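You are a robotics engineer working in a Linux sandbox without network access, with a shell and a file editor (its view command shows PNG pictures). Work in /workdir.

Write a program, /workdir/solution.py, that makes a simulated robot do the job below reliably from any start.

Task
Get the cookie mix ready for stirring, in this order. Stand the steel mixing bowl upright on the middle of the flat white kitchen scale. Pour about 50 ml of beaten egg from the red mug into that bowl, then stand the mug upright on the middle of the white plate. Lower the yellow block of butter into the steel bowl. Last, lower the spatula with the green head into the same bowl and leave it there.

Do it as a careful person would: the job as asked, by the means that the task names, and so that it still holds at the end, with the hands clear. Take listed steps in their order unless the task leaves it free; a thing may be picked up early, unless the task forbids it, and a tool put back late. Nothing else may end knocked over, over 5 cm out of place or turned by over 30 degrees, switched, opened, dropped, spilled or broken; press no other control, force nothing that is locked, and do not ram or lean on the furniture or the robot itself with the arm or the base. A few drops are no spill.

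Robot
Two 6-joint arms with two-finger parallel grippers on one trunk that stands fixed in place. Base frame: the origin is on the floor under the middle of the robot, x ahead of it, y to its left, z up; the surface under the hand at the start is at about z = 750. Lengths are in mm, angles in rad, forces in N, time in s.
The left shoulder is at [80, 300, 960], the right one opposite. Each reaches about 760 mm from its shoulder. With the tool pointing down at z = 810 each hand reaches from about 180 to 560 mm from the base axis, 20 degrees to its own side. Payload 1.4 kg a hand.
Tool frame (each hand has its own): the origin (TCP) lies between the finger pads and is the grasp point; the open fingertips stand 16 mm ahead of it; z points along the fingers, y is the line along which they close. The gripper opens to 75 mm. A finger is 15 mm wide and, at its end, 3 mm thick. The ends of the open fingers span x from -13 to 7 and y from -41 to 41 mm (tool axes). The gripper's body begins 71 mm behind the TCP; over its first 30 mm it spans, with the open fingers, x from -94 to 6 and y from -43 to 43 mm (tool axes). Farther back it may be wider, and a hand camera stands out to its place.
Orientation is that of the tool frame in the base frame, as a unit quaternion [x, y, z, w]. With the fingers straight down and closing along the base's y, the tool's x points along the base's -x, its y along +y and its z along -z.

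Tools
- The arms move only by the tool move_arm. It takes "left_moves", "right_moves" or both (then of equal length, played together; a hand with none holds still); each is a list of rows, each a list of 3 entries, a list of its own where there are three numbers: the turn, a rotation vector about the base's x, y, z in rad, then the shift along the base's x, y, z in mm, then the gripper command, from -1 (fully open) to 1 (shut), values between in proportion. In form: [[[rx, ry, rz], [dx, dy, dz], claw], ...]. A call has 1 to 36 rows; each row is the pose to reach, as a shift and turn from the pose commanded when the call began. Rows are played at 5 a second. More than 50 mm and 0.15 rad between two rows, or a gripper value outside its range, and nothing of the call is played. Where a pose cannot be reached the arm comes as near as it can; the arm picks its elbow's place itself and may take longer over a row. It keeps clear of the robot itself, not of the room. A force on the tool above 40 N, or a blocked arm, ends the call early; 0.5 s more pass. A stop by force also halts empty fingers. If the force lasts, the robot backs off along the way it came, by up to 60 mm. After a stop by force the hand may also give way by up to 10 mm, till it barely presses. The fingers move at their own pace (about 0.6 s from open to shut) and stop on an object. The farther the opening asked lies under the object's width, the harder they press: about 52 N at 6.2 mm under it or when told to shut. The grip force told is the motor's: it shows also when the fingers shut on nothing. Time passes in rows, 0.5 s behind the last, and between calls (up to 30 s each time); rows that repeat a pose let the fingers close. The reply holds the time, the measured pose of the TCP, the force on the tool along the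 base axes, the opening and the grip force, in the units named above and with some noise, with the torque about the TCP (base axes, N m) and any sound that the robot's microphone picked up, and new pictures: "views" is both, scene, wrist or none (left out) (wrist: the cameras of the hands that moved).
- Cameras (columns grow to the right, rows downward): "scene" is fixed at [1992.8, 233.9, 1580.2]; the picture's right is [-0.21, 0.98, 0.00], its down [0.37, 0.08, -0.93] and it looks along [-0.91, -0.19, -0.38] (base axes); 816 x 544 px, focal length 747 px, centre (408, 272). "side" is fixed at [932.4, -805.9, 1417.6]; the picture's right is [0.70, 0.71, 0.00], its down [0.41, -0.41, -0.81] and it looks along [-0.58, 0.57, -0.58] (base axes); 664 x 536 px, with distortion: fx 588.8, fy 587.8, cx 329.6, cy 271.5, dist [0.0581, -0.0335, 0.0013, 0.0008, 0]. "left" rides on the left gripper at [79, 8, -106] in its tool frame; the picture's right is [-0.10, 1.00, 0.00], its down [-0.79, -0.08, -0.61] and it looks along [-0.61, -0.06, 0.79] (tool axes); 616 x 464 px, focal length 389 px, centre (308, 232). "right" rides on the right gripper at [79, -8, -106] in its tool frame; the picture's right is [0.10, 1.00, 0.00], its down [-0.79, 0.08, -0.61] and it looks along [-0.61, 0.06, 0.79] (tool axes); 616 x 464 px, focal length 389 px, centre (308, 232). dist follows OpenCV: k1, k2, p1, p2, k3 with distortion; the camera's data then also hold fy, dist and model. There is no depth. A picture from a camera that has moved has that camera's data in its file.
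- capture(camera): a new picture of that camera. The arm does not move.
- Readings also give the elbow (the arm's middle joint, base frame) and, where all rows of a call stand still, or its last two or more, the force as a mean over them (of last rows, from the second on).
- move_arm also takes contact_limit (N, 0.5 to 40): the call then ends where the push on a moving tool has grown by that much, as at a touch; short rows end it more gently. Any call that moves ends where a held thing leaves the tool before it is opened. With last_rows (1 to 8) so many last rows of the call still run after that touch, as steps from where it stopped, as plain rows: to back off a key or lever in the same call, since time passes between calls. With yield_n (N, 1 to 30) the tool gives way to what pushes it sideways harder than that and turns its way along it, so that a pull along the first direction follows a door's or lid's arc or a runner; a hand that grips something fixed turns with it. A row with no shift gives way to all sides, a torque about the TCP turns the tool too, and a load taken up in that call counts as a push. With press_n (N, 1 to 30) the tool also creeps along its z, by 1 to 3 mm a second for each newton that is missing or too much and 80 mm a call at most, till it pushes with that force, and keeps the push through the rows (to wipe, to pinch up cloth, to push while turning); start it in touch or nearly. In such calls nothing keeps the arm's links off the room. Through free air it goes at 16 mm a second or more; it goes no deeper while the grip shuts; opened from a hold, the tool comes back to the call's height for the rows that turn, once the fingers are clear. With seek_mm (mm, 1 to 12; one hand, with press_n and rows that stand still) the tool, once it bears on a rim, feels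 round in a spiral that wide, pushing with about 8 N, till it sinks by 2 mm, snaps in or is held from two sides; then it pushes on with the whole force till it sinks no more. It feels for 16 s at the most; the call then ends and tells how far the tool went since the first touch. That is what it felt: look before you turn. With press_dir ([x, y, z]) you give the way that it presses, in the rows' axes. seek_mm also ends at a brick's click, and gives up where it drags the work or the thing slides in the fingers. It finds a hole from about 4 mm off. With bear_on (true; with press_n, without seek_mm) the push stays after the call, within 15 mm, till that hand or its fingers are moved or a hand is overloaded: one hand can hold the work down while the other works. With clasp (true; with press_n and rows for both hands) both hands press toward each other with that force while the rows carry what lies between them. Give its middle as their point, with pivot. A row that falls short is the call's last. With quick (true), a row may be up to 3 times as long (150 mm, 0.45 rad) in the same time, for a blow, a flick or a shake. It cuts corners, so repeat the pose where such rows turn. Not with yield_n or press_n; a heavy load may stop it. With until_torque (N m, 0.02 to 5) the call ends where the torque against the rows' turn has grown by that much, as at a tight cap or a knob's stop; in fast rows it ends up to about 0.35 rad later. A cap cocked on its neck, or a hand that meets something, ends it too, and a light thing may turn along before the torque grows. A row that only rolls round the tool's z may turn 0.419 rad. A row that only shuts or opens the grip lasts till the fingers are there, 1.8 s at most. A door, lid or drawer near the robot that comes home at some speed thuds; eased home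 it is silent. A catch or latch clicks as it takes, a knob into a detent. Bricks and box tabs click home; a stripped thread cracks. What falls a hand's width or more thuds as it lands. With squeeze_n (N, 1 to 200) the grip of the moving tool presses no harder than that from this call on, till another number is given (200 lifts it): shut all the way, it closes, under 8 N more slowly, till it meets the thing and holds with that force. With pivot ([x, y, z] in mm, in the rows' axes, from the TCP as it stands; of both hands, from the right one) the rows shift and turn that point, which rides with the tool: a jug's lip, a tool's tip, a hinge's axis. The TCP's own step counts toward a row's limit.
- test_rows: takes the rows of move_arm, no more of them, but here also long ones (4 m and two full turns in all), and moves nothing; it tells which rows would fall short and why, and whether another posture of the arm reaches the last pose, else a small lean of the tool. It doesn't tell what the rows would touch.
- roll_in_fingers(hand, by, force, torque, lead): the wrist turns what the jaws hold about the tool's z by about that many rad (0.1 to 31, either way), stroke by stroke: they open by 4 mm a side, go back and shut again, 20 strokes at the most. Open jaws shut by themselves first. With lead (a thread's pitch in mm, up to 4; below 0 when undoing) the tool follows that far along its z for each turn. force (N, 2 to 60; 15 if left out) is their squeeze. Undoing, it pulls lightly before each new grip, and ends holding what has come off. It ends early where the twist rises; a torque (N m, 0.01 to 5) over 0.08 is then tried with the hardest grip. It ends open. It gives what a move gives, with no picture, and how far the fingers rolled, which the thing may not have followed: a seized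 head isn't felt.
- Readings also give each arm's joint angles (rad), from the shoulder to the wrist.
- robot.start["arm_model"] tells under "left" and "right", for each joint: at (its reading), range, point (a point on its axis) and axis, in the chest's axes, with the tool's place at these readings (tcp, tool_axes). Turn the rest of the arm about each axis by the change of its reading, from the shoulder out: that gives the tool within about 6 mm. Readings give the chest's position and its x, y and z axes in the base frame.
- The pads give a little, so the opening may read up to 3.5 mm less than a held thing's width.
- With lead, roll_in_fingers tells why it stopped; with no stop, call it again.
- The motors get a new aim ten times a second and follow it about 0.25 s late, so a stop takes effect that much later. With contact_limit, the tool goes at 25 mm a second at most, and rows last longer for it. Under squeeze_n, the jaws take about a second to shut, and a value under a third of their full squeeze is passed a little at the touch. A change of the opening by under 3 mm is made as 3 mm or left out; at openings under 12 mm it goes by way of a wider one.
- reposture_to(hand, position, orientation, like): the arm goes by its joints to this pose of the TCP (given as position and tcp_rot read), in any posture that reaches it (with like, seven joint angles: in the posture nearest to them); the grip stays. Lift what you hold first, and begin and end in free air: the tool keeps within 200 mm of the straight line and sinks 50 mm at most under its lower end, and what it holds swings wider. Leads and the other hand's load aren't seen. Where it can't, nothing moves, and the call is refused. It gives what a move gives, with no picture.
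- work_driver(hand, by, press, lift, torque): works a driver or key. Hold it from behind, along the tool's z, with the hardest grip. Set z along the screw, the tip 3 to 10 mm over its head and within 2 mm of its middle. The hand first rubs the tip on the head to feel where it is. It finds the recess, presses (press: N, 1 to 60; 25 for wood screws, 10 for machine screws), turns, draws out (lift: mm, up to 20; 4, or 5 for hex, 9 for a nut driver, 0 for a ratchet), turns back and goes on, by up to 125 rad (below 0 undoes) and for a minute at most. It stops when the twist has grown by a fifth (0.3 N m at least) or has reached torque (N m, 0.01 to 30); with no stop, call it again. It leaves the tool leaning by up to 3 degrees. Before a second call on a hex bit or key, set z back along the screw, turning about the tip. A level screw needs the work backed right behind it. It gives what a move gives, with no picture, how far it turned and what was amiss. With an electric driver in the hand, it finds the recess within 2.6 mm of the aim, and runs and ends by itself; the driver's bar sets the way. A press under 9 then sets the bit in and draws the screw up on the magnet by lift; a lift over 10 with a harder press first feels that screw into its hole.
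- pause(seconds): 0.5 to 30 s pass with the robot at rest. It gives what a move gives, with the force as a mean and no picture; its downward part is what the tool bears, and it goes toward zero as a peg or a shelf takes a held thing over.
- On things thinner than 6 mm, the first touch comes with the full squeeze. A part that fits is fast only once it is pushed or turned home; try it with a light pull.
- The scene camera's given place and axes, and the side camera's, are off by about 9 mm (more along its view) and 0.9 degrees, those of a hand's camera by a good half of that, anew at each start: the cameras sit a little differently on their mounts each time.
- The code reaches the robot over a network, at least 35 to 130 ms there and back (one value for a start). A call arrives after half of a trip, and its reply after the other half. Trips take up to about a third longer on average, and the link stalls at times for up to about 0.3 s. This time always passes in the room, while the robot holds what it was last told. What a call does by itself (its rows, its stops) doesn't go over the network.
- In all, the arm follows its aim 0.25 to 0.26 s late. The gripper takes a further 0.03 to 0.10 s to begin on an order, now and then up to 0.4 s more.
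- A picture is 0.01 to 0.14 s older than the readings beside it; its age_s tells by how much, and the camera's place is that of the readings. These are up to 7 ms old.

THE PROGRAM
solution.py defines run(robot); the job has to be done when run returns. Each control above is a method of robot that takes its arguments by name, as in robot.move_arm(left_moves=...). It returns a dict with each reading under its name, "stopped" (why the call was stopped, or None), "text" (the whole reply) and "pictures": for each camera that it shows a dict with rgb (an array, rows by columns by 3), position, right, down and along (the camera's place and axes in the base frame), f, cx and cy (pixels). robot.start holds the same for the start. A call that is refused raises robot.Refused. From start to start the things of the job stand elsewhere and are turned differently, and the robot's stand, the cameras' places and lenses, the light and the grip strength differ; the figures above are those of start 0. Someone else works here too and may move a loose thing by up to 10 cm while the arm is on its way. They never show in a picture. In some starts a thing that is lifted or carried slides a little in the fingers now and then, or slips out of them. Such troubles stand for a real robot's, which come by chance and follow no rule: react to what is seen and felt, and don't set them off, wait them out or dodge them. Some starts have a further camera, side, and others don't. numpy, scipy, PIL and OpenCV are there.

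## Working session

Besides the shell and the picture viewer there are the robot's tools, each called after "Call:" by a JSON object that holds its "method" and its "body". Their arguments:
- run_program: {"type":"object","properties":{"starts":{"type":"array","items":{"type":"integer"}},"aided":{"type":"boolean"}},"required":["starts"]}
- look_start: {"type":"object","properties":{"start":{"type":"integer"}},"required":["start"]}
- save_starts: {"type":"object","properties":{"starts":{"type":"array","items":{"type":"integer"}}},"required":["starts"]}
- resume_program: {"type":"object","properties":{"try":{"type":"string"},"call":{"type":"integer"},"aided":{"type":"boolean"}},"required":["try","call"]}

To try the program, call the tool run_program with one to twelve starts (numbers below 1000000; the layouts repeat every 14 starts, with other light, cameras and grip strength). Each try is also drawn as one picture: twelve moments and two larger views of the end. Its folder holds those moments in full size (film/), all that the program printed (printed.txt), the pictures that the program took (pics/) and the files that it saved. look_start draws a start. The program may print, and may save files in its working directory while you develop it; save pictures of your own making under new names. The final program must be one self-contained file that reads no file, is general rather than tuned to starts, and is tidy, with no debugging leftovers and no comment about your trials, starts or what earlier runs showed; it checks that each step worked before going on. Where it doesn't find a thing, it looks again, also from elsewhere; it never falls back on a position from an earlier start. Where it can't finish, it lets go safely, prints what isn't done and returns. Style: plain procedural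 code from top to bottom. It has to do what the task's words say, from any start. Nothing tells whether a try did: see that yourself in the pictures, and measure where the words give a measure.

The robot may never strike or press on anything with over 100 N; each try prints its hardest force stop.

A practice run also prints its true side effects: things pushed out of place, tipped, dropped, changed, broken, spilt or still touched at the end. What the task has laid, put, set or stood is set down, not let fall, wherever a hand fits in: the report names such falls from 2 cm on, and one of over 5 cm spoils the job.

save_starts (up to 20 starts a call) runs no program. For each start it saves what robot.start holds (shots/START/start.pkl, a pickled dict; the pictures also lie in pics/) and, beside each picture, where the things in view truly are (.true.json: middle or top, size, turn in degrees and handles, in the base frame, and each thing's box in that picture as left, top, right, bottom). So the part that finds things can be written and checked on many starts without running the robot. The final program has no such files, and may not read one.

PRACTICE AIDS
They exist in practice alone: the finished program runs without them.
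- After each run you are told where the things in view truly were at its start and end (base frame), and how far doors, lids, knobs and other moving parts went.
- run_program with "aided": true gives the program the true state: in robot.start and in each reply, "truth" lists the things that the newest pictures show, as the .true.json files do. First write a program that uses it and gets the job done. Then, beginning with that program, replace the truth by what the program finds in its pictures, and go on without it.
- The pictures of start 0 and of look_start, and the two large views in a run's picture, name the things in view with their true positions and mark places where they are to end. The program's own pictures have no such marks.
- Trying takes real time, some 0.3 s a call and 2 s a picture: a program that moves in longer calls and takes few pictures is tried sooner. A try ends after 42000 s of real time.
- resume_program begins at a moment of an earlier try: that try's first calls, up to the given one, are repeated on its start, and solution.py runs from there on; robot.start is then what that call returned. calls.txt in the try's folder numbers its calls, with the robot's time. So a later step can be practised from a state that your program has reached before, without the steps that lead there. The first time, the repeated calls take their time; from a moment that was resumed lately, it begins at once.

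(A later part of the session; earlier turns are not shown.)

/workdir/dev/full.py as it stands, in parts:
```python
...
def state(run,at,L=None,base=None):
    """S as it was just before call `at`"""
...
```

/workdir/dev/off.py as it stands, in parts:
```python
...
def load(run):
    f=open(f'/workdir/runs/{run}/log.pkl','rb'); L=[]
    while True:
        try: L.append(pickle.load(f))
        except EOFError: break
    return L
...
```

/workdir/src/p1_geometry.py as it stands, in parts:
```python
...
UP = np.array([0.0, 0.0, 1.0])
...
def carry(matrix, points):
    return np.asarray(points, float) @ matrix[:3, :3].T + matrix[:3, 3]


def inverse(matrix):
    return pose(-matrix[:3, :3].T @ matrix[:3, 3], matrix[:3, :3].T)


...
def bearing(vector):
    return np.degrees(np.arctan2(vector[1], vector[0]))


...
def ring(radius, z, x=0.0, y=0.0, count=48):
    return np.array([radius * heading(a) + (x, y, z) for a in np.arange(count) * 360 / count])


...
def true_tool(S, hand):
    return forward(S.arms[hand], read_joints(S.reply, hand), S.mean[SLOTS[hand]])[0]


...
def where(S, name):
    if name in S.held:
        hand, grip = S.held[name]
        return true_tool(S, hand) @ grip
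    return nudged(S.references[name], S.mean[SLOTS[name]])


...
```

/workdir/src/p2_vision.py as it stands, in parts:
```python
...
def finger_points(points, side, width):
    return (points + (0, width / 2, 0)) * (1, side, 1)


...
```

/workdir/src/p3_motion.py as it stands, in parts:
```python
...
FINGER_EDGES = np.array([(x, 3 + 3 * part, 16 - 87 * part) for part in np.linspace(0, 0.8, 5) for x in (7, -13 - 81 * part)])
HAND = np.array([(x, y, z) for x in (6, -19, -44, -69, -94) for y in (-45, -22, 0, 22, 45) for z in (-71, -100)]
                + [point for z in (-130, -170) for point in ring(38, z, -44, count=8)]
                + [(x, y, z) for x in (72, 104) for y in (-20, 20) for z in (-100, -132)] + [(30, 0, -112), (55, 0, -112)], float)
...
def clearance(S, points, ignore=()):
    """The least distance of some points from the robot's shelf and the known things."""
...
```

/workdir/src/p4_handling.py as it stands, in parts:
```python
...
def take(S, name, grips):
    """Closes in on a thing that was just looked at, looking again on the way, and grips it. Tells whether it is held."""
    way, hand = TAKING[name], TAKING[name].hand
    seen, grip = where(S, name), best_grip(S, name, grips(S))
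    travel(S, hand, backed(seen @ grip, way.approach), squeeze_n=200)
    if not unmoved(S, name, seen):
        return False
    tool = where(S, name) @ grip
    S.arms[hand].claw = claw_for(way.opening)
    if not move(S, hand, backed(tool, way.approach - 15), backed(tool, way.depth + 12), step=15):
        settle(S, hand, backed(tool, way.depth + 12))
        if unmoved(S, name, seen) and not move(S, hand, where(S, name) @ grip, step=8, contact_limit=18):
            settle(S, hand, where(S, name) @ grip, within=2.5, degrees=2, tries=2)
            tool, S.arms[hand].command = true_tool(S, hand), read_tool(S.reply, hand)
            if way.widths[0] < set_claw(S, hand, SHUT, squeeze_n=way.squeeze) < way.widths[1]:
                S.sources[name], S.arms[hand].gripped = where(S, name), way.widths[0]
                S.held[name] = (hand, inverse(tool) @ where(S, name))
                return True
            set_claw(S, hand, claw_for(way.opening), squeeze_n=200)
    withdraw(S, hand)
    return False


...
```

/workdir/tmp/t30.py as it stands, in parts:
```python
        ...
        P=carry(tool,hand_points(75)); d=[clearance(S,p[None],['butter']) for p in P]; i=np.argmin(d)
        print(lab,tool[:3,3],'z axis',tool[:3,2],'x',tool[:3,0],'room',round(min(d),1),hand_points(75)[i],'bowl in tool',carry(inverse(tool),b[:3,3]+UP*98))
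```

```bash
cd /workdir && cat src/p5_task.py
```

```text
# ---------------------------------------------------------------- the bowl

def toward_arm(S, hand, point):
    return bearing(S.arms[hand].points[0] - point)


def bowl_grips(S):
    bowl = where(S, "bowl")
    home = toward_arm(S, "left", bowl[:3, 3]) - bearing(bowl[:3, 0])
    return [(abs(swing) / 3 + 20 * (side < 0), rim_pinch(home + swing, side, 109, 85, 19))
            for swing, side in product(range(-60, 61, 15), (1, -1))]


def pan_of(S):
    return carry(where(S, "scale"), PAN)


def watch(S, point):
    """Points the right camera at a point from its own side."""
    for tool in islice(viewpoints(S, "right", point, 400, (10, 20, 30)), 1):
        travel(S, "right", tool)


def carry_bowl(S):
    """Carries the gripped bowl low over the scale's edge and sets it down on the pan. The right camera guides it."""
    start, grip = where(S, "bowl"), true_tool(S, "left")[:3, 3]
    raised = np.r_[start[:2, 3], TABLE + PAN[2] + 18]
    watch(S, sight(S, "bowl"))
    lift(S, "bowl", raised[2] - start[2, 3])
    S.held["bowl"] = ("left", inverse(true_tool(S, "left")) @ spin(np.cross(UP, start[:3, 3] - grip), 4, true_tool(S, "left")[:3, 3]) @ where(S, "bowl"))
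    hover(S, "bowl", raised, "right")
    truth(S, 'bowl', cam='right')
    for _ in range(3):
        watch(S, pan_of(S) + UP * 70)
        if not observe(S, snapshot(S, "right"), "scale", 0.2):
            locate(S, "right", "scale")
            watch(S, pan_of(S) + UP * 70)
        pan, waiting = pan_of(S), levelled(where(S, "bowl"))
        swing = wrapped(toward_arm(S, "left", pan) - toward_arm(S, "left", waiting[:3, 3]))
        move(S, "left", tool_for(S, "bowl", pose(pan + UP * 18, spin(UP, swing)[:3, :3] @ waiting[:3, :3])), step=16, sweep=3, hold=2)
        view = hover(S, "bowl", pan + UP * 18, "right")
        truth(S, 'bowl', cam='right')
        if observe(S, view, "scale", 0.2) and np.linalg.norm(pan_of(S) - pan) < 15:
            break
        say('SCALE NOT CONFIRMED')
        move(S, "left", tool_for(S, "bowl", waiting), step=16, sweep=3, hold=2)
    set_down(S, "bowl", levelled(pose(pan_of(S), where(S, "bowl")[:3, :3])), 4)
    travel(S, "right", PARKED["right"])


def bowl_placed(S):
    """Looks at the bowl and the scale, and tells whether the bowl is on the pan's middle."""
    locate(S, "left", "bowl", "scale")
    return gap(where(S, "bowl"), pose(pan_of(S))) < 12


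# ---------------------------------------------------------------- the scale's display

GLYPHS = """
...+##++.......+#+.......+###+......+##++.........+++...+######++....++#++....+######++....+##++......++++....
..######+....+####+....+#######...+######+.......####...########+...#######..+#########..+#######...+######+..
.+##++###+..+#####+....####+###+..###++###+.....+####...###+..+....+###+###+..++++++###..###+.+##+..###++###..
.###...##+..+#+###+....##+...###..##+...##+.....#####...##+........###...++........+##+..##+...###.+##+...##+.
.##+...###.....+##...........##+........##+....##+###...##+........##+.............##+...##+...##+.+##....##+.
+##+...+##.....+##..........+##+.......+##....+##.+##...###+##+...+##+.++.........+##....+##..+##..+##....##+.
+##....+##.....+##..........###......+###.....##..+##...#######+..+#######+.......##+.....+#####+..+##+..+###.
+##....+##.....+##.........###.......###+....+#+..+##...##+..++#+.+###+.+##+.....+##......###+##+...###++####.
+##....+##.....+##.......+###..........+#+..+##...+##..........#+.+##+...+#+.....##+.....##+...+#+...+###+###.
.##+...+#+.....+##......+##+............+#+.###+++###+.........#+..##....+#+....+##.....+##....+##........+#+.
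.##+...+#+......#+......##+.......+.....+#+.+#########+........#+..##....+#+....+##.....+##....+##........##+.
.+#+..+##......+#+.....###.......+##....##+.......+##+..+#....+#+..+#+...+#+....##+......##....+##..++...+##..
..+#++##+....++###+....###+++++...+##++###........+##...+#++++#+....+#+++##.....##+......+##+.+##...+##+###+..
...+###+....++++#++++..###++++++...+#####.........+#+....++++++......++##+......##........++####.....+####+...
..............................................................................................................
"""
TEXT_WIDTH, DIGIT_WIDTH, UNIT_WIDTH = 50.8, 0.556, 0.889


def read_display(S, view):
    """The grams that a picture shows on the scale's display; None if they are not legible."""
    camera, scale = true_camera(S, view, S.mean)[0], where(S, "scale")

    def ink(across, down):
        across, down = np.meshgrid(across, down)
        return sample(view.channels["dark"], project(view.lens, camera, carry(scale, DISPLAY - np.dstack([down, across, 0 * down]))))

    window, brush = np.pad(np.ones((47, 119), np.float32), 5), np.ones((7, 7))
    inside, outside = window - cv2.erode(window, brush), cv2.dilate(window, brush) - window
    fits = cv2.matchTemplate(ink(np.arange(-88, 89) / 2, np.arange(-52, 53) / 2), inside / inside.sum() - outside / outside.sum(), cv2.TM_CCORR)
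    across, down = (np.array(cv2.minMaxLoc(fits)[3]) - 24) / 2
    sheet = np.float32([[".+#".index(mark) for mark in line] for line in GLYPHS.split()])
    glyphs = [cv2.GaussianBlur(cv2.resize(glyph, None, fx=2, fy=2), (0, 0), 1.0) for glyph in np.hsplit(sheet, 10)]
    readings = []
    for count in (3, 4):
        em = TEXT_WIDTH / (DIGIT_WIDTH * count + UNIT_WIDTH)
        cells = [ink(across - TEXT_WIDTH / 2 + em * (DIGIT_WIDTH * (k + 0.5) + np.arange(-13.5, 14) / 40),
                     down + em * (np.arange(-17.5, 18) / 40 - 0.1)) for k in range(count)]
        scores = np.array([[cv2.matchTemplate(cell, glyph, cv2.TM_CCOEFF_NORMED).max() for glyph in glyphs] for cell in cells])
        readings.append((scores.max(axis=1).min(), int("".join(map(str, scores.argmax(axis=1))))))
    likeness, grams = max(readings)
    say('   display', grams, round(float(likeness), 2), across, down)
    return grams if likeness > 0.65 else None


def weigh(S, expected=None):
    """The display's value once it has come to rest, or at once if it is still the expected one."""
    readings = []
    while len(readings) < 16:
        S.reply = S.robot.pause(seconds=0.8)
        readings.append(read_display(S, snapshot(S, "left")))
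        last = readings[-4:]
        if len(readings) == 1 and expected is not None and last[0] == expected:
            return expected
        if len(last) == 4 and (last.count(None) == 4 or None not in last and np.ptp(last) <= 1):
            return last[-1]
    legible = [grams for grams in readings[-7:] if grams is not None]
    return int(np.median(legible)) if len(legible) > 3 else None


def display_viewpoints(S):
    """Poses of the left hand that show the display past the bowl and out of the pouring hand's way, the sharpest first."""
    arm, scale, bowl = S.arms["left"], where(S, "scale"), where(S, "bowl")
    middle, rises = carry(scale, DISPLAY), np.linspace(10, 105, 9)[:, None, None]
    corners = carry(scale, DISPLAY + [(10, y, 0) for y in (-27, 0, 27)])
    over = shifted(true_tool(S, "right"), UP * 150)
    way = [true_tool(S, "right"), over, between(over, pouring(S, 30), 0.5)] + [pouring(S, tilt) for tilt in range(30, 101, 14)]
    pouring_hand = np.vstack([carry(tool, np.vstack([hand_points(5), carry(S.held["mug"][1], BODIES["mug"][::3])])) for tool in way])
    found = []
    for yaw, pitch, roll, across, up, distance in product(range(-75, 46, 15), (-20, -5, 10, 25), (-20, 0, 20), (-0.4, 0, 0.4),
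                                                         (0.42, 0.27), (210, 240, 270, 310)):
        axes = (tool_down((0, 0, 0), yaw) @ spin((0, 1, 0), -pitch) @ spin((1, 0, 0), roll))[:3, :3]
        local = unit((across, -up, 1))
        ray = axes @ arm.mount[:3, :3] @ local
        lines = carry(inverse(bowl), corners + (middle - ray * distance - corners) * rises / (-ray[2] * distance))
        if ray[2] < -0.4 and (np.linalg.norm(lines[..., :2], axis=2) > bowl_wall(lines[..., 2]) + 4 + 0.12 * rises[..., 0]).all():
            found.append((distance * local[2] ** 1.5 / (-ray[2]) ** 0.5, pose(middle - ray * distance - axes @ arm.mount[:3, 3], axes)))
    used = []
    for _, tool in sorted(found, key=lambda entry: entry[0]):
        points, camera = carry(tool, hand_points(75)), carry(tool, arm.mount[:3, 3])
        if (points[:, 2].min() > TABLE + 60 and all(np.linalg.norm(camera - other) > 60 for other in used) and clearance(S, points) > 22
                and apart(points, pouring_hand) > 65 and reachable(S, "left", tool)):
            used.append(camera)
            yield tool


def face_display(S):
    """Moves the left camera till it reads the display. Returns the grams."""
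    for tool in islice(display_viewpoints(S), 4):
        travel(S, "left", tool)
        grams = weigh(S)
        if grams is not None:
            return grams
    raise GiveUp("the scale's display cannot be read")


# ---------------------------------------------------------------- the egg and the mug

EGG_GRAMS, GRAMS_PER_DEGREE = 51, 5.7


def mug_grips(S):
    return [(abs(abs(azimuth) - 90) / 3 + 25 * (side > 0), rim_pinch(azimuth, side, 37, 82, along=5))
            for azimuth, side in product([*range(-135, -44, 15), *range(45, 136, 15)], (1, -1))]


def pouring(S, tilt):
    """The tool's pose that holds the mug's lip over the bowl, with the mug tilted toward the arm and clear of the rim."""
    grip, bowl = S.held["mug"][1], where(S, "bowl")[:3, 3]
    toward, lip = toward_arm(S, "right", bowl), bearing(-inverse(grip)[:3, 3])
    axes = (spin(heading(toward + 90), tilt) @ spin(UP, toward - lip))[:3, :3]
    nearer = np.clip(gap(pose(bowl), pose(S.arms["right"].points[0])) - 490, -35, 35)
    spout = bowl + nearer * heading(toward) + UP * (BOWL_HEIGHT + 18 + MUG_HEIGHT * max(np.cos(np.radians(tilt)), 0))
    return tool_for(S, "mug", pose(spout - axes @ (MUG_RADIUS * heading(lip) + UP * MUG_HEIGHT), axes))


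def tip_mug(S, old, new):
    tilts = np.linspace(old, new, 2 + int(abs(new - old) / 8))
    move(S, "right", *[pouring(S, tilt) for tilt in tilts[1:]], origin=pouring(S, old), step=12, sweep=3, hold=0)


def pour(S):
    """Tips the lifted mug over the bowl in ever smaller steps, till the scale shows the egg's weight."""
    travel(S, "right", pouring(S, 30), cruise=985, step=25, sweep=5)
    view = snapshot(S, "right")
    say('   mug held', observe_held(S, view, "mug"), 'bowl seen', observe(S, view, "bowl", 0.2))
    settle(S, "right", pouring(S, 30), within=5, degrees=2)
    tilt = 30.0
    try:
        while S.poured < EGG_GRAMS - 3:
            if tilt > 100:
                raise GiveUp("the mug is empty")
            more = np.clip(0.8 * (EGG_GRAMS - S.poured) / GRAMS_PER_DEGREE, 0.6, 4)
            tip_mug(S, tilt, tilt + more)
            tilt += more
            grams = weigh(S, S.tare if S.poured == 0 else None)
            S.poured = (face_display(S) if grams is None else grams) - S.tare
            say('   POUR', tilt, lean(where(S, 'mug')), S.poured)
    finally:
        if S.reply["right_width"] > S.arms["right"].gripped:
            tip_mug(S, tilt, 30)
    print('poured', weigh(S) - S.tare, 'tare', S.tare, 'tilt', round(tilt))


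def carry_mug(S):
    """Pours from the gripped mug unless that is done, and stands it on the plate."""
    pours = S.poured < EGG_GRAMS - 3
    if pours:
        grams = face_display(S)
        S.tare = grams if S.tare is None else S.tare
        S.poured = grams - S.tare
    lift(S, "mug", 30)
    observe_held(S, snapshot(S, "right"), "mug")
    if pours:
        pour(S)
        travel(S, "left", PARKED["left"])
    for attempt in range(5):
        plate = where(S, "plate")[:3, 3]
        places = [standing(plate, yaw, PLATE_FLOOR) for yaw in range(0, 360, 15)]
        rooms = [clearance(S, carry(tool_for(S, "mug", place), hand_points(32)), ["plate"]) for place in places]
        place = best_place(S, "mug", [(3 * max(30 - room, 0), place) for room, place in zip(rooms, places)])
        travel(S, "right", tool_for(S, "mug", shifted(place, UP * 45)), cruise=985 if attempt == 0 else 880, step=25, sweep=5)
        view = hover(S, "mug", place[:3, 3] + UP * 45, "right")
        seen = observe(S, view, "plate", 0.2)
        say('   plate seen', seen, where(S, 'plate')[:3, 3] - plate)
        if seen and np.linalg.norm(where(S, "plate")[:3, 3] - plate) < 15:
            return set_down(S, "mug", standing(where(S, "plate")[:3, 3], bearing(place[:3, 0]), PLATE_FLOOR))
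        if not seen:
            break
    raise GiveUp("the plate was not found")


def mug_placed(S):
    """Looks at the plate and the mug, and tells whether the egg is poured and the mug is on the plate's middle."""
    if S.supports["mug"] == 0:
        locate(S, "right", "plate")
    locate(S, "right", "mug", "plate")
    return S.poured >= EGG_GRAMS - 3 and gap(where(S, "mug"), where(S, "plate")) < 10


# ---------------------------------------------------------------- the butter and the spatula

def straddle(x, z, yaw, pitch):
    """A grip from above across a thing's width, in its frame; the pitch leans the hand toward its camera."""
    return tool_down((x, 0, z), yaw) @ spin((0, 1, 0), -pitch)


def butter_grips(S):
    return [(abs(pitch - 10) / 4 + 2 * max(abs(pitch - 10) - 10, 0) + abs(skew) * 1.5 + abs(roll) * 2,
             straddle(0, 22 + 0.6 * abs(roll), flip + skew, pitch) @ spin((1, 0, 0), roll))
            for flip, skew, pitch, roll in product((0, 180), (0, -12, 12), range(-40, 41, 10), (0, -10, 10))]


def spatula_grips(S):
    """With the camera over the handle, the hand leans back now so that it can dip the head later."""
    return [(abs(pitch - (0 if flip else 30)) / 1.5 + abs(x + 80) / 4, straddle(x, 18, flip, pitch))
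            for x, flip, pitch in product((-80, -100, -120), (0, 180), range(-30, 31, 10))]


def heap(radius):
    """The height of the mix in the bowl at a distance from its middle."""
    return 37 - 16 * min(radius / 70, 1) ** 2


def crowding(S, name, place):
    """A cost for the opened hand's nearness to the bowl's wall when the held thing is at a place in it."""
    local = carry(inverse(where(S, "bowl")) @ tool_for(S, name, place), hand_points(TAKING[name].leaving))
    inward = np.maximum(bowl_wall(local[:, 2]) - 8 - np.linalg.norm(local[:, :2], axis=1), 0)
    return 3 * max(15 - np.hypot(inward, np.maximum(local[:, 2] - BOWL_HEIGHT, 0)).min(), 0)


def butter_places(S):
    """Beside the bowl's middle, which leaves the other half to the spatula."""
    bowl = where(S, "bowl")[:3, 3]
    places = [pose(bowl) @ spin(UP, yaw) @ pose((ahead, aside, heap(0) + max(abs(dip) - 10, 0))) @ spin((0, 1, 0), dip)
              for yaw, ahead, aside, dip in product(range(0, 360, 20), (-6, 6), (-28, 28), range(-20, 21, 10))]
    return [(crowding(S, "butter", place) + lean(place), place) for place in places]


def spatula_places(S):
    """With the head on the mix beside the butter, and the handle just over the rim."""
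    bowl, found = where(S, "bowl")[:3, 3], []
    blade = mirrored([(x, y, 0) for x in range(-50, 51, 10) for y in (9, 27)] + [(x, 9, 0) for x in range(-110, -50, 10)])
    for yaw, aside, flatter in product(range(0, 360, 10), (-50, -38, -26, 26, 38, 50), (0, 5, 10)):
        ahead, behind = np.sqrt(78 ** 2 - (abs(aside) + 20) ** 2), np.sqrt(112 ** 2 - aside ** 2)
        drop = BOWL_HEIGHT + 6 - heap(np.hypot(ahead, abs(aside) - 20))
        place = (pose(bowl) @ spin(UP, yaw) @ pose((-behind, aside, BOWL_HEIGHT + 6))
                 @ spin((0, 1, 0), np.degrees(np.arctan2(drop, ahead + behind)) - flatter)
                 @ pose((np.hypot(drop, ahead + behind) - SPATULA_TIP, 0, 0)))
        room = apart(carry(place, blade)[:, :2], S.butter_spots[::3, :2])
        if clearance(S, carry(place, BODIES["spatula"]), ["bowl", "butter"]) > 15:
            found.append((4 * max(12 - room, 0) + abs(aside) / 4 + 1.5 * flatter + crowding(S, "spatula", place), place))
    return found


def above_rim(S, name, place):
    """The tool's pose that has a held thing over its place in the bowl, as level as may be and clear of the rim."""
    tool = pose(tool_for(S, name, place)[:3, 3], tool_for(S, name, levelled(place))[:3, :3])
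    for _ in range(3):
        lowest = carry(tool @ S.held[name][1], BODIES[name])[:, 2].min()
        tool = eased(S, "left", shifted(tool, UP * (where(S, "bowl")[2, 3] + BOWL_HEIGHT + 25 - lowest)))
    return tool


def lower_in(S, name, places):
    """Carries a gripped thing over the bowl and lowers it in."""
    lift(S, name, 30)
    bowl, place = where(S, "bowl")[:3, 3], best_place(S, name, places(S))
    above = above_rim(S, name, place)
    travel(S, "left", above, cruise=above[2, 3] + 10, step=25, sweep=5)
    seen = observe(S, snapshot(S, "left"), "bowl", 0.2)
    say('   bowl seen', seen, where(S, 'bowl')[:3, 3] - bowl, 'place', place[:3, 3] - bowl, bearing(place[:3, 0]), lean(place))
    set_down(S, name, shifted(place, where(S, "bowl")[:3, 3] - bowl), 3)


def spots_in_bowl(S, colour):
    """Looks into the bowl. Returns the points of a grid across it that show a colour."""
    for tool in islice(viewpoints(S, "left", where(S, "bowl")[:3, 3] + UP * 40, 370), 1):
        travel(S, "left", tool)
    view = snapshot(S, "left")
    if not observe(S, view, "bowl"):
        locate(S, "left", "bowl")
        view = snapshot(S, "left")
    grid = np.array([(x, y, 62) for x, y in product(np.arange(-93, 94, CELL), repeat=2) if np.hypot(x, y) < 95]) + where(S, "bowl")[:3, 3]
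    pixels = project(view.lens, true_camera(S, view, S.mean)[0], grid)
    spots = grid[sample(view.colours[colour] * view.free, pixels) > 0.5]
    say('   spots', colour, len(spots) * CELL ** 2)
    return spots


def lies_in_bowl(S, name):
    """Looks whether the butter or the spatula's head is in the bowl; if not, where else it is."""
    if gap(where(S, name), where(S, "bowl")) < BOWL_RADIUS - 10:
        spots = spots_in_bowl(S, FACES[name][2])
        if len(spots) * CELL ** 2 > 1200:
            S.butter_spots = spots if name == "butter" else S.butter_spots
            return True
    locate(S, "left", name)
    return False


# ---------------------------------------------------------------- the job

STEPS = [
    ("bowl", "standing the bowl on the scale", bowl_placed, bowl_grips, carry_bowl),
    ("mug", "pouring the egg and standing the mug on the plate", mug_placed, mug_grips, carry_mug),
    ("butter", "lowering the butter into the bowl", lambda S: lies_in_bowl(S, "butter"), butter_grips, lambda S: lower_in(S, "butter", butter_places)),
    ("spatula", "lowering the spatula into the bowl", lambda S: lies_in_bowl(S, "spatula"), spatula_grips, lambda S: lower_in(S, "spatula", spatula_places)),
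]


def look_around(S):
    rows = [[[0, 0, 0], [0, 0, rise], OPEN] for rise in (30, 60, 90)]
    S.reply = S.robot.move_arm(left_moves=rows, right_moves=rows)
    for hand in reversed(HANDS):
        survey(S, hand)
        travel(S, hand, PARKED[hand])
    for name in THINGS:
        if name not in S.references:
            hand = "right" if name in ("mug", "plate") else "left"
            locate(S, hand, name)
            travel(S, hand, PARKED[hand])


def put(S, name, placed, grips, deliver):
    """Takes a thing and delivers it, again if need be, till it is seen in its place."""
    for _ in range(8):
        if placed(S):
            return travel(S, TAKING[name].hand, PARKED[TAKING[name].hand])
        if take(S, name, grips):
            try:
                deliver(S)
            except Slipped:
                print('SLIPPED', name, S.reply['stopped'], S.reply['time_s'], where(S, name)[:3, 3].round())
                release(S, name)
    raise GiveUp(f"the {name} did not get to its place")
```

```bash
cd /workdir && cat dev/rec.py dev/full.py dev/build.sh dev/ed.py dev/rep.py; echo ------; cat tmp/t28.py; echo -----; cat tmp/t31.py; echo ----; cat tmp/body.py; ls runs | tail -30
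```

```text
# ---------------- DEV ONLY
import pickle, traceback, sys
LOG = open('out.txt', 'w')
def say(*a): print(*[np.round(x, 1) if isinstance(x, (np.ndarray, float, np.floating)) else x for x in a], file=LOG, flush=True)
TN = {'scale':'kitchen scale','plate':'side plate','bowl':'steel mixing bowl','mug':'mug','butter':'butter','spatula':'silicone spatula'}
class Rec:
    def __init__(s, robot):
        s.robot = robot; s.start = robot.start; s.Refused = robot.Refused; s.n = 0; s.f = open('log.pkl', 'wb'); s.keep('start', {}, robot.start); s.last = robot.start
    def keep(s, name, kw, r):
        d = dict(r); d['pictures'] = {c: dict(p, rgb=cv2.imencode('.png', p['rgb'], [cv2.IMWRITE_PNG_COMPRESSION, 1])[1]) for c, p in r.get('pictures', {}).items()}
        S = globals().get('DEVS')
        st = None if S is None else dict(mean=S.mean.copy(), cover=S.cover.astype(np.float32), references=dict(S.references), held=dict(S.held), supports=dict(S.supports), wood=dict(S.wood))
        pickle.dump((s.n, name, kw, d, st, [f.name for f in traceback.extract_stack()[:-2]][-6:]), s.f); s.f.flush()
    def __getattr__(s, name):
        def call(**kw):
            r = getattr(s.robot, name)(**kw); s.n += 1; s.keep(name, kw, r); s.last = r
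            if name == 'move_arm':
                h = 'left' if 'left_moves' in kw else 'right'
                st = [f.name for f in traceback.extract_stack()[:-1] if f.name not in ('play', 'call', 'run', '<module>')][-3:]
                say(f'  #{s.n}', '/'.join(st), h[0], len(kw[h + '_moves']), 't', r['time_s'], r[h + '_position'], 'F', r[h + '_contact_force'], 'w', r[h + '_width'], r[h + '_grasp_force'], r['stopped'] or '', *[f'{k}={v}' for k, v in r.items() if 'sound' in k or 'heard' in k or 'short' in k])
            return r
        return call
_begin = begin
def begin(robot):
    global DEVS
    DEVS = _begin(robot); return DEVS
def truth(S, *names, cam='scene'):
    r = S.robot.capture(camera=cam)
    for n in names:
        for t in r.get('truth', []):
            if t['name'] == TN[n]: say('   TRUE', n, t['centre'], 'yaw', t['yaw'], 'tilt', t['tilt'], t['foot_top_z'])
def checkpoint(S, name):
    d = dict(vars(S)); d.pop('robot'); pickle.dump((S.robot.n, d), open(f'ck_{name}.pkl', 'wb')); say('CHECKPOINT', name, S.robot.n)
def restore(robot, path):
    global DEVS
    n, d = pickle.load(open(path, 'rb')); DEVS = SimpleNamespace(robot=Rec(robot), **d); DEVS.robot.n = n; return DEVS
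exec(open('/workdir/dev/off.py').read())
exec(open('/workdir/src/p3_motion.py').read()+open('/workdir/src/p4_handling.py').read()+open('/workdir/src/p5_task.py').read())
def say(*a): pass
def state(run,at,L=None,base=None):
    """S as it was just before call `at`"""
    L=L or load(run); S=begin(SimpleNamespace(start=dec((base or L)[0][3]))); S.reply=L[0][3]
    for n,name,kw,r,st,stack in L[1:]:
        if n>=at:
            for k,v in st.items(): setattr(S,k,v)
            break
        if name!='capture' and 'left_width' in r: S.reply=r
    for h in HANDS: S.arms[h].stills=[0]*3
    return S
#!/bin/bash
cd /workdir
if [ -z "$1" ]; then cat src/p*.py > solution.py; else cat src/p*.py dev/rec.py $1 > solution.py; fi
python3 -c "import ast;ast.parse(open('solution.py').read())"
P={i:f'/workdir/src/{n}.py' for i,n in enumerate(('p1_geometry','p2_vision','p3_motion','p4_handling','p5_task','p6_run'),1)}
def sub(i, old, new):
    s = open(P[i]).read(); assert s.count(old) == 1, (i, old, s.count(old)); open(P[i], 'w').write(s.replace(old, new))
def func(i, name, new):
    """replace a top-level function"""
    import re
    s = open(P[i]).read(); m = re.search(r'^def %s\(.*?(?=^\S|\Z)' % name, s, re.S | re.M); 
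    a = m.start(); rest = re.search(r'\n\n\n(?=\S)|\n*\Z', s[a:]); b = a + rest.start()
    open(P[i], 'w').write(s[:a] + new.strip('\n') + s[b:] if new.strip() else s[:a] + s[a + rest.end():])
# short report of runs: rep.py prefix
import sys,glob,re,os
for d in sorted(glob.glob(f'/workdir/runs/{sys.argv[1]}*'),key=lambda s:int(s.split('start')[-1])):
    T=open(d+'/out.txt').read().split('\n'); print('==',os.path.basename(d))
    disp=[float(l.split()[2]) for l in T if l.startswith('   display')]
    print('  pour',' '.join(f'{float(l.split()[2]):.0f}:{l.split()[3]}' for l in T if 'POUR' in l and l.split()[3]!='0'),'| likeness min',min(disp,default=0),'n',len(disp),'| spots',*[l.split()[2] for l in T if 'spots' in l],'| handle',*[l.split()[1] for l in T if l.startswith('   handle')])
    for l in T:
        if re.search('UNSEEN|SCALE NOT|False|stopped|MOVED',l) or (l.startswith('   unmoved') and float(l.split()[1])>6) or re.search('TRUE (butter|spatula)',l): print('  ',l.strip()[:230])
------
exec(open('/workdir/dev/full.py').read())
import json
S0=state('012_start8',197)
for k in range(14):
    tr=json.load(open(glob.glob(f'/workdir/shots/{k}/pics/*scene.true.json')[0])); tr=tr if isinstance(tr,list) else tr['things']
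    S=S0; S.held={}; S.mean[:]=0; S.references={n:truepose(tr,n) for n in THINGS}
    S.references['bowl']=standing(pan_of(S),0,18); S.references['mug']=standing(S.references['plate'][:3,3],0,5); b=where(S,'bowl')[:3,3]
    out=[k,b[:2].round()]
    for name,grips,places in (('butter',butter_grips,butter_places),('spatula',spatula_grips,spatula_places)):
        t0=time.time(); g=best_grip(S,name,grips(S)); S.held={name:('left',inverse(g))}
        P=places(S); p=best_place(S,name,P); c=[c for c,q in P if q is p][0]
        out+=[name[:2],'flip',round(bearing(-g[:3,0])),'pitch',round(np.degrees(np.arcsin(-g[2,0]))),'x',g[0,3],'| yaw',round(bearing(p[:3,0])),(p[:2,3]-b[:2]).round(),'cost',round(c),'crowd',round(crowding(S,name,p)),'dip',round(lean(p)),'up',round(above_rim(S,name,p)[2,3]),round(lean(above_rim(S,name,p)@inverse(g))),'||']
        S.held={}; S.references[name]=p
        if name=='butter': S.butter_spots=carry(p,[(x,y*1.0,30) for x in range(-50,51,3) for y in range(-27,28,3)]); S.butter_spots+=unit((p[:3,3]-b)*(1,1,0))*10
    print(*out)
-----
exec(open('/workdir/dev/off.py').read())
ims=[];lab=[]
for run in ('013_start2','013_start1','013_start0'):
    L=load(run); S=begin(SimpleNamespace(start=dec(L[0][3])))
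    for h in HANDS:
        arm=S.arms[h]; arm.stills=[dec(r)['pictures'][h]['rgb'] for n,name,kw,r,st,stack in L[1:30] if h in r.get('pictures',{})][:3]
        fit_mount(S,h); e=S.mean[SLOTS[h]][36:]; print(run,h,np.degrees(e[:3]),e[3:])
        b=np.max(arm.stills,axis=0)[...,::-1].copy(); tips=np.array([finger_points(FINGERTIP,side,75.) for side in (-1,1)])
        for u in project(arm.lens,arm.mount,tips): cv2.circle(b,tuple(u.astype(int).tolist()),3,(0,0,255),-1)
        for u in project(arm.lens,arm.mount@mount_error(S.mean,h),tips): cv2.circle(b,tuple(u.astype(int).tolist()),2,(0,255,0),-1)
        ims.append(b[100:300,120:500]); lab.append(run+h)
mont(ims,4,380,labels=lab)
----
def run(robot):
    S = begin(Rec(robot))
    look_around(S)
    travel(S, 'left', tool_down((380, 90, 950), -90 + 60))
    cam = tool_down((330, -150, 960), 90) @ spin((0, 1, 0), -45)
    travel(S, 'right', cam); snapshot(S, 'right')
    for yaw in (-90, 0, 70):
        travel(S, 'left', tool_down((380, 130, 950), yaw)); snapshot(S, 'right'); S.robot.capture(camera='left')
    S.arms['left'].claw = claw_for(30); travel(S, 'left', tool_down((380, 130, 950), -90)); snapshot(S, 'right'); S.robot.capture(camera='left')
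002_start0
003_start3
004_start0
004_start21
004_start4
004_start9
006_start6
006_start7
007_start5
007_start7
008_start3
009_start3
010_start3
011_start3
012_start3
012_start8
013_start0
013_start1
013_start11
013_start2
013_start5
013_start8
014_start5
```

```bash
cd /workdir && cat dev/off.py dev/pics.py dev/ov.py tmp/t26.py; ls runs/014* | head -30; du -sh runs; df -h . | tail -1
```

```text
import sys,os,pickle,time,glob; sys.path.insert(0,'/workdir/dev')
def say(*a): pass
from mont import mont
exec(open('/workdir/src/p1_geometry.py').read()+open('/workdir/src/p2_vision.py').read())
np.set_printoptions(precision=2,suppress=True,linewidth=180)
TN={'scale':'kitchen scale','plate':'side plate','bowl':'steel mixing bowl','mug':'mug','butter':'butter','spatula':'silicone spatula'}
def truepose(tr,name):
    for t in tr:
        if t['name']==TN[name]:
            yaw=t['yaw']+(90 if name=='scale' else 0); c=np.array(t['centre'],float)+heading(yaw)*{'mug':-19,'spatula':82}.get(name,0)
            return standing(c,yaw)
def overlay(S,view,names=None,cam=None):
    im=view.lens['rgb'][...,::-1].copy(); im[view.free==0]//=2
    cam=true_camera(S,view,S.mean)[0] if cam is None else cam
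    for n in names or S.references:
        for pts,ch in OUTLINES[n]:
            for u in silhouette(view.lens,cam,where(S,n),pts)[1]:
                if abs(u).max()<2000: cv2.circle(im,(int(u[0]*16),int(u[1]*16)),16,(255,0,255),-1,cv2.LINE_AA,4)
        if n=='mug':
            for u in project(view.lens,cam,carry(where(S,n),MUG_HANDLE)):
                if abs(u).max()<2000: cv2.circle(im,(int(u[0]),int(u[1])),2,(0,255,0),-1)
    return im
def load(run):
    f=open(f'/workdir/runs/{run}/log.pkl','rb'); L=[]
    while True:
        try: L.append(pickle.load(f))
        except EOFError: break
    return L
def dec(r):
    r=dict(r); r['pictures']={c:dict(p,rgb=cv2.imdecode(p['rgb'],1)) for c,p in r['pictures'].items()}; return r
def replay(run,names=None):
    """runs the filter over a run's pictures; returns S, views, truth"""
    if run.startswith('004'):
        L=pickle.load(open(f'/workdir/runs/{run}/log.pkl','rb')); r0=L[0][1]; seq=[(r,r) for t,r in L[1:]]
    else:
        L=load(run); r0=dec(L[0][3]); seq=[]; last=r0
        for n,name,kw,r,st,stack in L[1:]:
            if name=='move_arm': last=r
            elif name=='capture': seq.append((last,dec(r)))
    S=begin(SimpleNamespace(start=r0)); V=[]
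    for last,r in seq:
        S.reply=last
        for h in r['pictures']:
            if h not in HANDS: continue
            arm=S.arms[h]
            if len(arm.stills)<3:
                arm.stills.append(r['pictures'][h]['rgb'])
                if len(arm.stills)==3: fit_mount(S,h)
            v=view_of(S,h,r); v.seen=[x for x in names or THINGS if observe(S,v,x)]; V.append(v)
    return S,V,r0['truth']
# overlays of chosen calls: pics.py cols width run:n,n run:n ...
exec(open('/workdir/dev/off.py').read())
cols,w=int(sys.argv[1]),int(sys.argv[2]); ims=[]; lab=[]
for spec in sys.argv[3:]:
    run,ns=spec.split(':'); ns=[int(x) for x in ns.split(',')]; L=load(run); src=load(os.environ['BASE']) if 'BASE' in os.environ else L
    S=begin(SimpleNamespace(start=dec(src[0][3]))); S.reply=L[0][3]
    for i,(n,name,kw,r,st,stack) in enumerate(L):
        if name!='capture':
            if 'left_width' in r: S.reply=r
            continue
        if n not in ns: continue
        r=dec(r); st=L[min(i+1,len(L)-1)][4]
        for k,v in st.items(): setattr(S,k,v)
        for h in r['pictures']:
            if h in HANDS: S.arms[h].stills=[0]*3; ims.append(overlay(S,view_of(S,h,r)))
            else: ims.append(cv2.resize(r['pictures'][h]['rgb'][...,::-1],(616,464)))
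            lab.append(f'{run[4:]} {n} {h} '+'/'.join(stack[-3:-1]))
mont(ims,cols,w,labels=lab)
# overlays of a run's hand pictures with the state logged just after each: ov.py run first last [cols width]
exec(open('/workdir/dev/off.py').read())
run,a,b=sys.argv[1],int(sys.argv[2]),int(sys.argv[3]); cols,w=(int(sys.argv[4]),int(sys.argv[5])) if len(sys.argv)>4 else (4,440)
L=load(run); src=load(os.environ['BASE']) if 'BASE' in os.environ else L
S=begin(SimpleNamespace(start=dec(src[0][3]))); ims=[]; lab=[]; S.reply=L[0][3]
for i,(n,name,kw,r,st,stack) in enumerate(L):
    if name!='capture':
        if 'left_width' in r: S.reply=r
        continue
    if not a<=n<=b or 'truth' in stack: continue
    r=dec(r); st=L[min(i+1,len(L)-1)][4]
    for k,v in st.items(): setattr(S,k,v)
    for h in r['pictures']:
        if h in HANDS:
            S.arms[h].stills=[0]*3; v=view_of(S,h,r); ims.append(overlay(S,v)); lab.append(f'{n} {h} '+'/'.join(stack[-4:-1]))
mont(ims,cols,w,labels=lab)
exec(open('/workdir/dev/off.py').read())
# timeline of true positions: t26.py run name
run=sys.argv[1]; L=load(run); last={}
for n,name,kw,r,st,stack in L:
    for t in r.get('truth',[]):
        k=[a for a,b in TN.items() if b==t['name']]
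        if k and (len(sys.argv)<3 or k[0] in sys.argv[2:]):
            c=np.array(t['centre']); k=k[0]
            held = st and k in st['held']
            if k in last and np.linalg.norm(c-last[k][1])>3 and not held: print(k,'between',last[k][0],'and',n,last[k][1],'->',c,t['yaw'],t['tilt'],'/'.join(stack[-3:]))
            last[k]=(n,c)
    if r.get('stopped'): print(n,r['text'][:400].replace('\n',' | '))
calls.txt
film
film.png
log.pkl
out.txt
pics
printed.txt
solution.py
1.6G	runs
/dev/vda        252G  3.5G   78G   5% /
```

```bash
cd /workdir && cat > tmp/t32.py <<'E'
exec(open('/workdir/dev/full.py').read())
def edges(profile):
    return np.array([(x, np.interp(part,[0,.36,.64,.9,1.0],profile), 16 - 87 * part) for part in np.linspace(0, 1, 7) for x in np.linspace(7, -13 - 81 * part,4)])
for run in ('013_start1','013_start11','013_start0','013_start5','013_start8','012_start3'):
    L=load(run)
    # the gripping call of the butter
    ns=[n for n,name,kw,r,st,stack in L if name=='move_arm' and kw.get('squeeze_n')==5]
    n=ns[0]; S=state(run,n,L); tool=true_tool(S,'left'); b=where(S,'bowl'); g=inverse(where(S,'butter'))@tool
    print(run,n,'bowl in tool',carry(inverse(tool),b[:3,3]+UP*98).round(), 'yaw',round(bearing(-g[:3,0])),'pitch',round(np.degrees(np.arcsin(-g[2,0]))),'roll',round(np.degrees(np.arcsin(g[2,1]))))
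    rim=carry(inverse(tool)@b,ring(117,98,count=360)); 
    box=np.maximum(np.abs(rim[:,1])-37.5,0)+np.maximum(np.maximum(rim[:,0]-7,-94-rim[:,0]),0)
    k=box.argmin(); print('   nearest rim pt in tool',rim[k].round(), [rim[(k+j)%360].round().tolist() for j in (-25,-12,12,25)])
    for nm,FE in (('thin',FINGER_EDGES),('thick',edges([3,8,15,25,25]))):
        pts=np.vstack([finger_points(FE, side, 75) for side in (-1, 1)] + [HAND])
        d=[clearance(S,carry(tool,p[None]),['butter','scale','spatula']) for p in pts]; print('  ',nm,round(min(d),1),pts[np.argmin(d)].round())
E
python3 tmp/t32.py; python3 tmp/t26.py 013_start1 bowl; python3 tmp/t26.py 013_start11 bowl; ls runs/014_start5/pics
```

```text
013_start1 207 bowl in tool [-131. -162.  -71.] yaw 0 pitch 10 roll 0
   nearest rim pt in tool [-93. -52. -78.] [[-142.0, -46.0, -69.0], [-116.0, -46.0, -74.0], [-71.0, -62.0, -82.0], [-51.0, -79.0, -85.0]]
   thin 11.9 [-94. -45. -71.]
   thick -4.7 [-94. -62. -71.]
013_start11 210 bowl in tool [-139. -149.  -11.] yaw -179 pitch 21 roll -10
   nearest rim pt in tool [-95. -47. -47.] [[-141.0, -34.0, -31.0], [-116.0, -38.0, -40.0], [-75.0, -60.0, -53.0], [-57.0, -79.0, -57.0]]
   thin 12.6 [-78. -43. -54.]
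   thick 2.4 [-80. -60. -56.]
013_start0 178 bowl in tool [ -20. -245. -106.] yaw 0 pitch -20 roll 0
   nearest rim pt in tool [ -19. -128. -106.] [[-66.0, -139.0, -123.0], [-42.0, -131.0, -115.0], [4.0, -131.0, -98.0], [27.0, -140.0, -89.0]]
   thin 19.3 [ 104.   20. -100.]
   thick 19.3 [ 104.   20. -100.]
013_start5 182 bowl in tool [-237.   14.  -53.] yaw -180 pitch 10 roll 0
   nearest rim pt in tool [-122.   14.  -73.] [[-133.0, 64.0, -71.0], [-125.0, 39.0, -73.0], [-125.0, -10.0, -73.0], [-133.0, -35.0, -71.0]]
   thin 33.7 [-94.  22. -71.]
   thick 33.7 [-94.  22. -71.]
013_start8 181 bowl in tool [ -31. -247. -100.] yaw 0 pitch -10 roll 0
   nearest rim pt in tool [ -31. -130. -101.] [[-79.0, -141.0, -109.0], [-55.0, -133.0, -105.0], [-7.0, -133.0, -96.0], [18.0, -141.0, -92.0]]
   thin 24.8 [ 104.   20. -100.]
   thick 24.8 [ 104.   20. -100.]
012_start3 187 bowl in tool [ -94. -196.  -95.] yaw -180 pitch 0 roll 0
   nearest rim pt in tool [-94. -79. -95.] [[-143.0, -90.0, -95.0], [-118.0, -82.0, -95.0], [-70.0, -82.0, -95.0], [-44.0, -90.0, -95.0]]
   thin 34.3 [ -94.  -45. -100.]
   thick 24.9 [-94. -62. -71.]
bowl between 30 and 31 [620. 200. 801.] -> [623. 202. 801.] -86.0 1 put/take/set_claw
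bowl between 197 and 198 [443.  45. 819.] -> [448.  27. 819.] -119.0 0 take/move/play
198 time_s: 245.6 | left_position: [326.6, 184.2, 793.3] | left_tcp_rot: [-0.082, 0.987, -0.027, 0.135] | left_contact_force: [1.4, 0.5, -1.5] | left_moment: [0.0, -0.03, 0.02] | left_width: 74.9 | left_grasp_force: 0.0 | left_joint angles: [0.374, 0.253, 0.0, 2.351, 0.271, 1.641, 0.529] | left_elbow: [140.1, 268.9, 1215.8] | right_position: [312.2, -423.1, 986.9] | right_tcp_rot: [0.091, 0.996, 0.003, -0.01] | right_conta
bowl between 56 and 57 [520. 150. 801.] -> [524. 154. 801.] -85.0 0 put/take/set_claw
bowl between 206 and 207 [345.  -6. 819.] -> [346. -11. 819.] -114.0 0 take/move/play
000_left.json
000_left.png
000_right.json
000_right.png
000_scene.json
000_scene.png
000_side.json
000_side.png
003_right.json
003_right.png
006_right.json
006_right.png
008_right.json
008_right.png
011_right.json
011_right.png
015_left.json
015_left.png
017_left.json
017_left.png
020_left.json
020_left.png
022_left.json
022_left.png
028_right.json
028_right.png
030_right.json
030_right.png
031_left.json
031_left.png
034_right.json
034_right.png
035_left.json
035_left.png
037_right.json
037_right.png
038_left.json
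038_left.png
042_right.json
042_right.png
043_left.json
043_left.png
```

```bash
cd /workdir && grep -n -A14 '#195 ' runs/013_start1/out.txt | cut -c1-220; grep -n -A8 '#203 ' runs/013_start11/out.txt | cut -c1-220; cat > tmp/t32.py <<'E'
exec(open('/workdir/dev/full.py').read())
for run,ns in (('013_start1',(197,198,199)),('013_start11',(206,207,208,209,210))):
    L=load(run)
    for n in ns:
        S=state(run,n,L); tool=true_tool(S,'left'); b=where(S,'bowl')
        rim=carry(inverse(tool)@b,ring(117,98,count=360)); 
        box=np.hypot(np.maximum(np.abs(rim[:,1])-37.5,0),np.maximum(np.maximum(rim[:,0]-7,-94-rim[:,0]),0))
        k=box.argmin(); print(run,'after',n-1,b[:3,3].round(),'nearest rim pt in tool',rim[k].round(), [rim[(k+j)%360].round().tolist() for j in (-25,-12,12,25)])
E
python3 tmp/t32.py; python3 dev/pics.py 2 616 014_start5:34,37,42,30
```

```text
152:  #195 put/take/move l 7 t 242.1 [306.3, 184.4, 816.5] F [-0.3, -0.5, 1.8] w 74.9 0.0 
153-  #196 take/settle/move l 2 t 243.1 [306.9, 186.1, 816.3] F [-0.8, -1.3, 1.9] w 74.9 0.1 
154-   unmoved 1.1
155-  #198 put/take/move l 9 t 245.6 [326.6, 184.2, 793.3] F [1.4, 0.5, -1.5] w 74.9 0.0 stopped in row 7 (left hand): the force on the tool changed by as much as was asked; the commanded pose now lies on the row's line,
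156-  #199 take/withdraw/move l 7 t 247.7 [310.7, 186.3, 865.1] F [-0.4, 1.4, -1.2] w 74.9 0.1 
157-  #200 look_closely/look/travel l 11 t 250.5 [320.1, 188.2, 934.6] F [-3.4, 1.1, -1.8] w 74.9 0.1 
158-  #202 put/take/travel l 10 t 253.5 [299.1, 182.7, 878.3] F [0.7, -0.1, 1.9] w 74.9 0.0 
159-   unmoved 0.1
160-  #204 put/take/move l 8 t 255.9 [307.4, 185.7, 814.8] F [-0.6, 0.0, 3.5] w 74.9 0.0 
161-   unmoved 0.1
162-  #206 put/take/move l 9 t 258.8 [314.6, 187.7, 775.8] F [-0.2, -0.5, 2.8] w 74.9 0.0 
163-  #207 put/take/set_claw l 2 t 261.0 [313.1, 187.8, 774.0] F [-0.5, 0.9, 1.8] w 52.4 5.5 
164-  #208 lower_in/lift/move l 6 t 262.8 [308.6, 200.8, 800.2] F [2.0, -1.4, -2.9] w 52.4 5.7 
165-  #209 <lambda>/lower_in/travel l 20 t 267.5 [428.8, 7.4, 924.1] F [1.6, -0.4, -1.1] w 52.4 6.0 
166-   bowl seen False [0. 0. 0.] place [-13.4 -25.3  37. ] -40.0 0.0
013_start1 after 196 [435.  45. 768.] nearest rim pt in tool [-98. -50. -37.] [[-147.0, -45.0, -28.0], [-121.0, -45.0, -33.0], [-76.0, -60.0, -41.0], [-54.0, -75.0, -44.0]]
013_start1 after 197 [435.  45. 768.] nearest rim pt in tool [-98. -50. -37.] [[-148.0, -45.0, -28.0], [-121.0, -45.0, -32.0], [-76.0, -60.0, -40.0], [-55.0, -75.0, -44.0]]
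013_start1 after 198 [435.  45. 768.] nearest rim pt in tool [-96. -47. -56.] [[-146.0, -48.0, -45.0], [-120.0, -45.0, -51.0], [-74.0, -54.0, -61.0], [-51.0, -67.0, -65.0]]
013_start11 after 205 [342.  -6. 768.] nearest rim pt in tool [-99. -46.  -7.] [[-145.0, -32.0, 8.0], [-121.0, -37.0, -1.0], [-79.0, -60.0, -12.0], [-62.0, -80.0, -15.0]]
013_start11 after 206 [342.  -6. 768.] nearest rim pt in tool [-100.  -47.   -6.] [[-146.0, -32.0, 9.0], [-121.0, -37.0, 0.0], [-80.0, -60.0, -11.0], [-62.0, -80.0, -14.0]]
013_start11 after 207 [342.  -6. 768.] nearest rim pt in tool [-98. -45. -44.] [[-145.0, -33.0, -28.0], [-120.0, -37.0, -37.0], [-78.0, -58.0, -49.0], [-60.0, -77.0, -53.0]]
013_start11 after 208 [342.  -6. 768.] nearest rim pt in tool [-98. -45. -46.] [[-145.0, -34.0, -30.0], [-120.0, -37.0, -39.0], [-78.0, -58.0, -52.0], [-59.0, -76.0, -56.0]]
013_start11 after 209 [342.  -6. 768.] nearest rim pt in tool [-98. -45. -46.] [[-145.0, -33.0, -30.0], [-120.0, -37.0, -39.0], [-78.0, -58.0, -52.0], [-59.0, -76.0, -56.0]]
```

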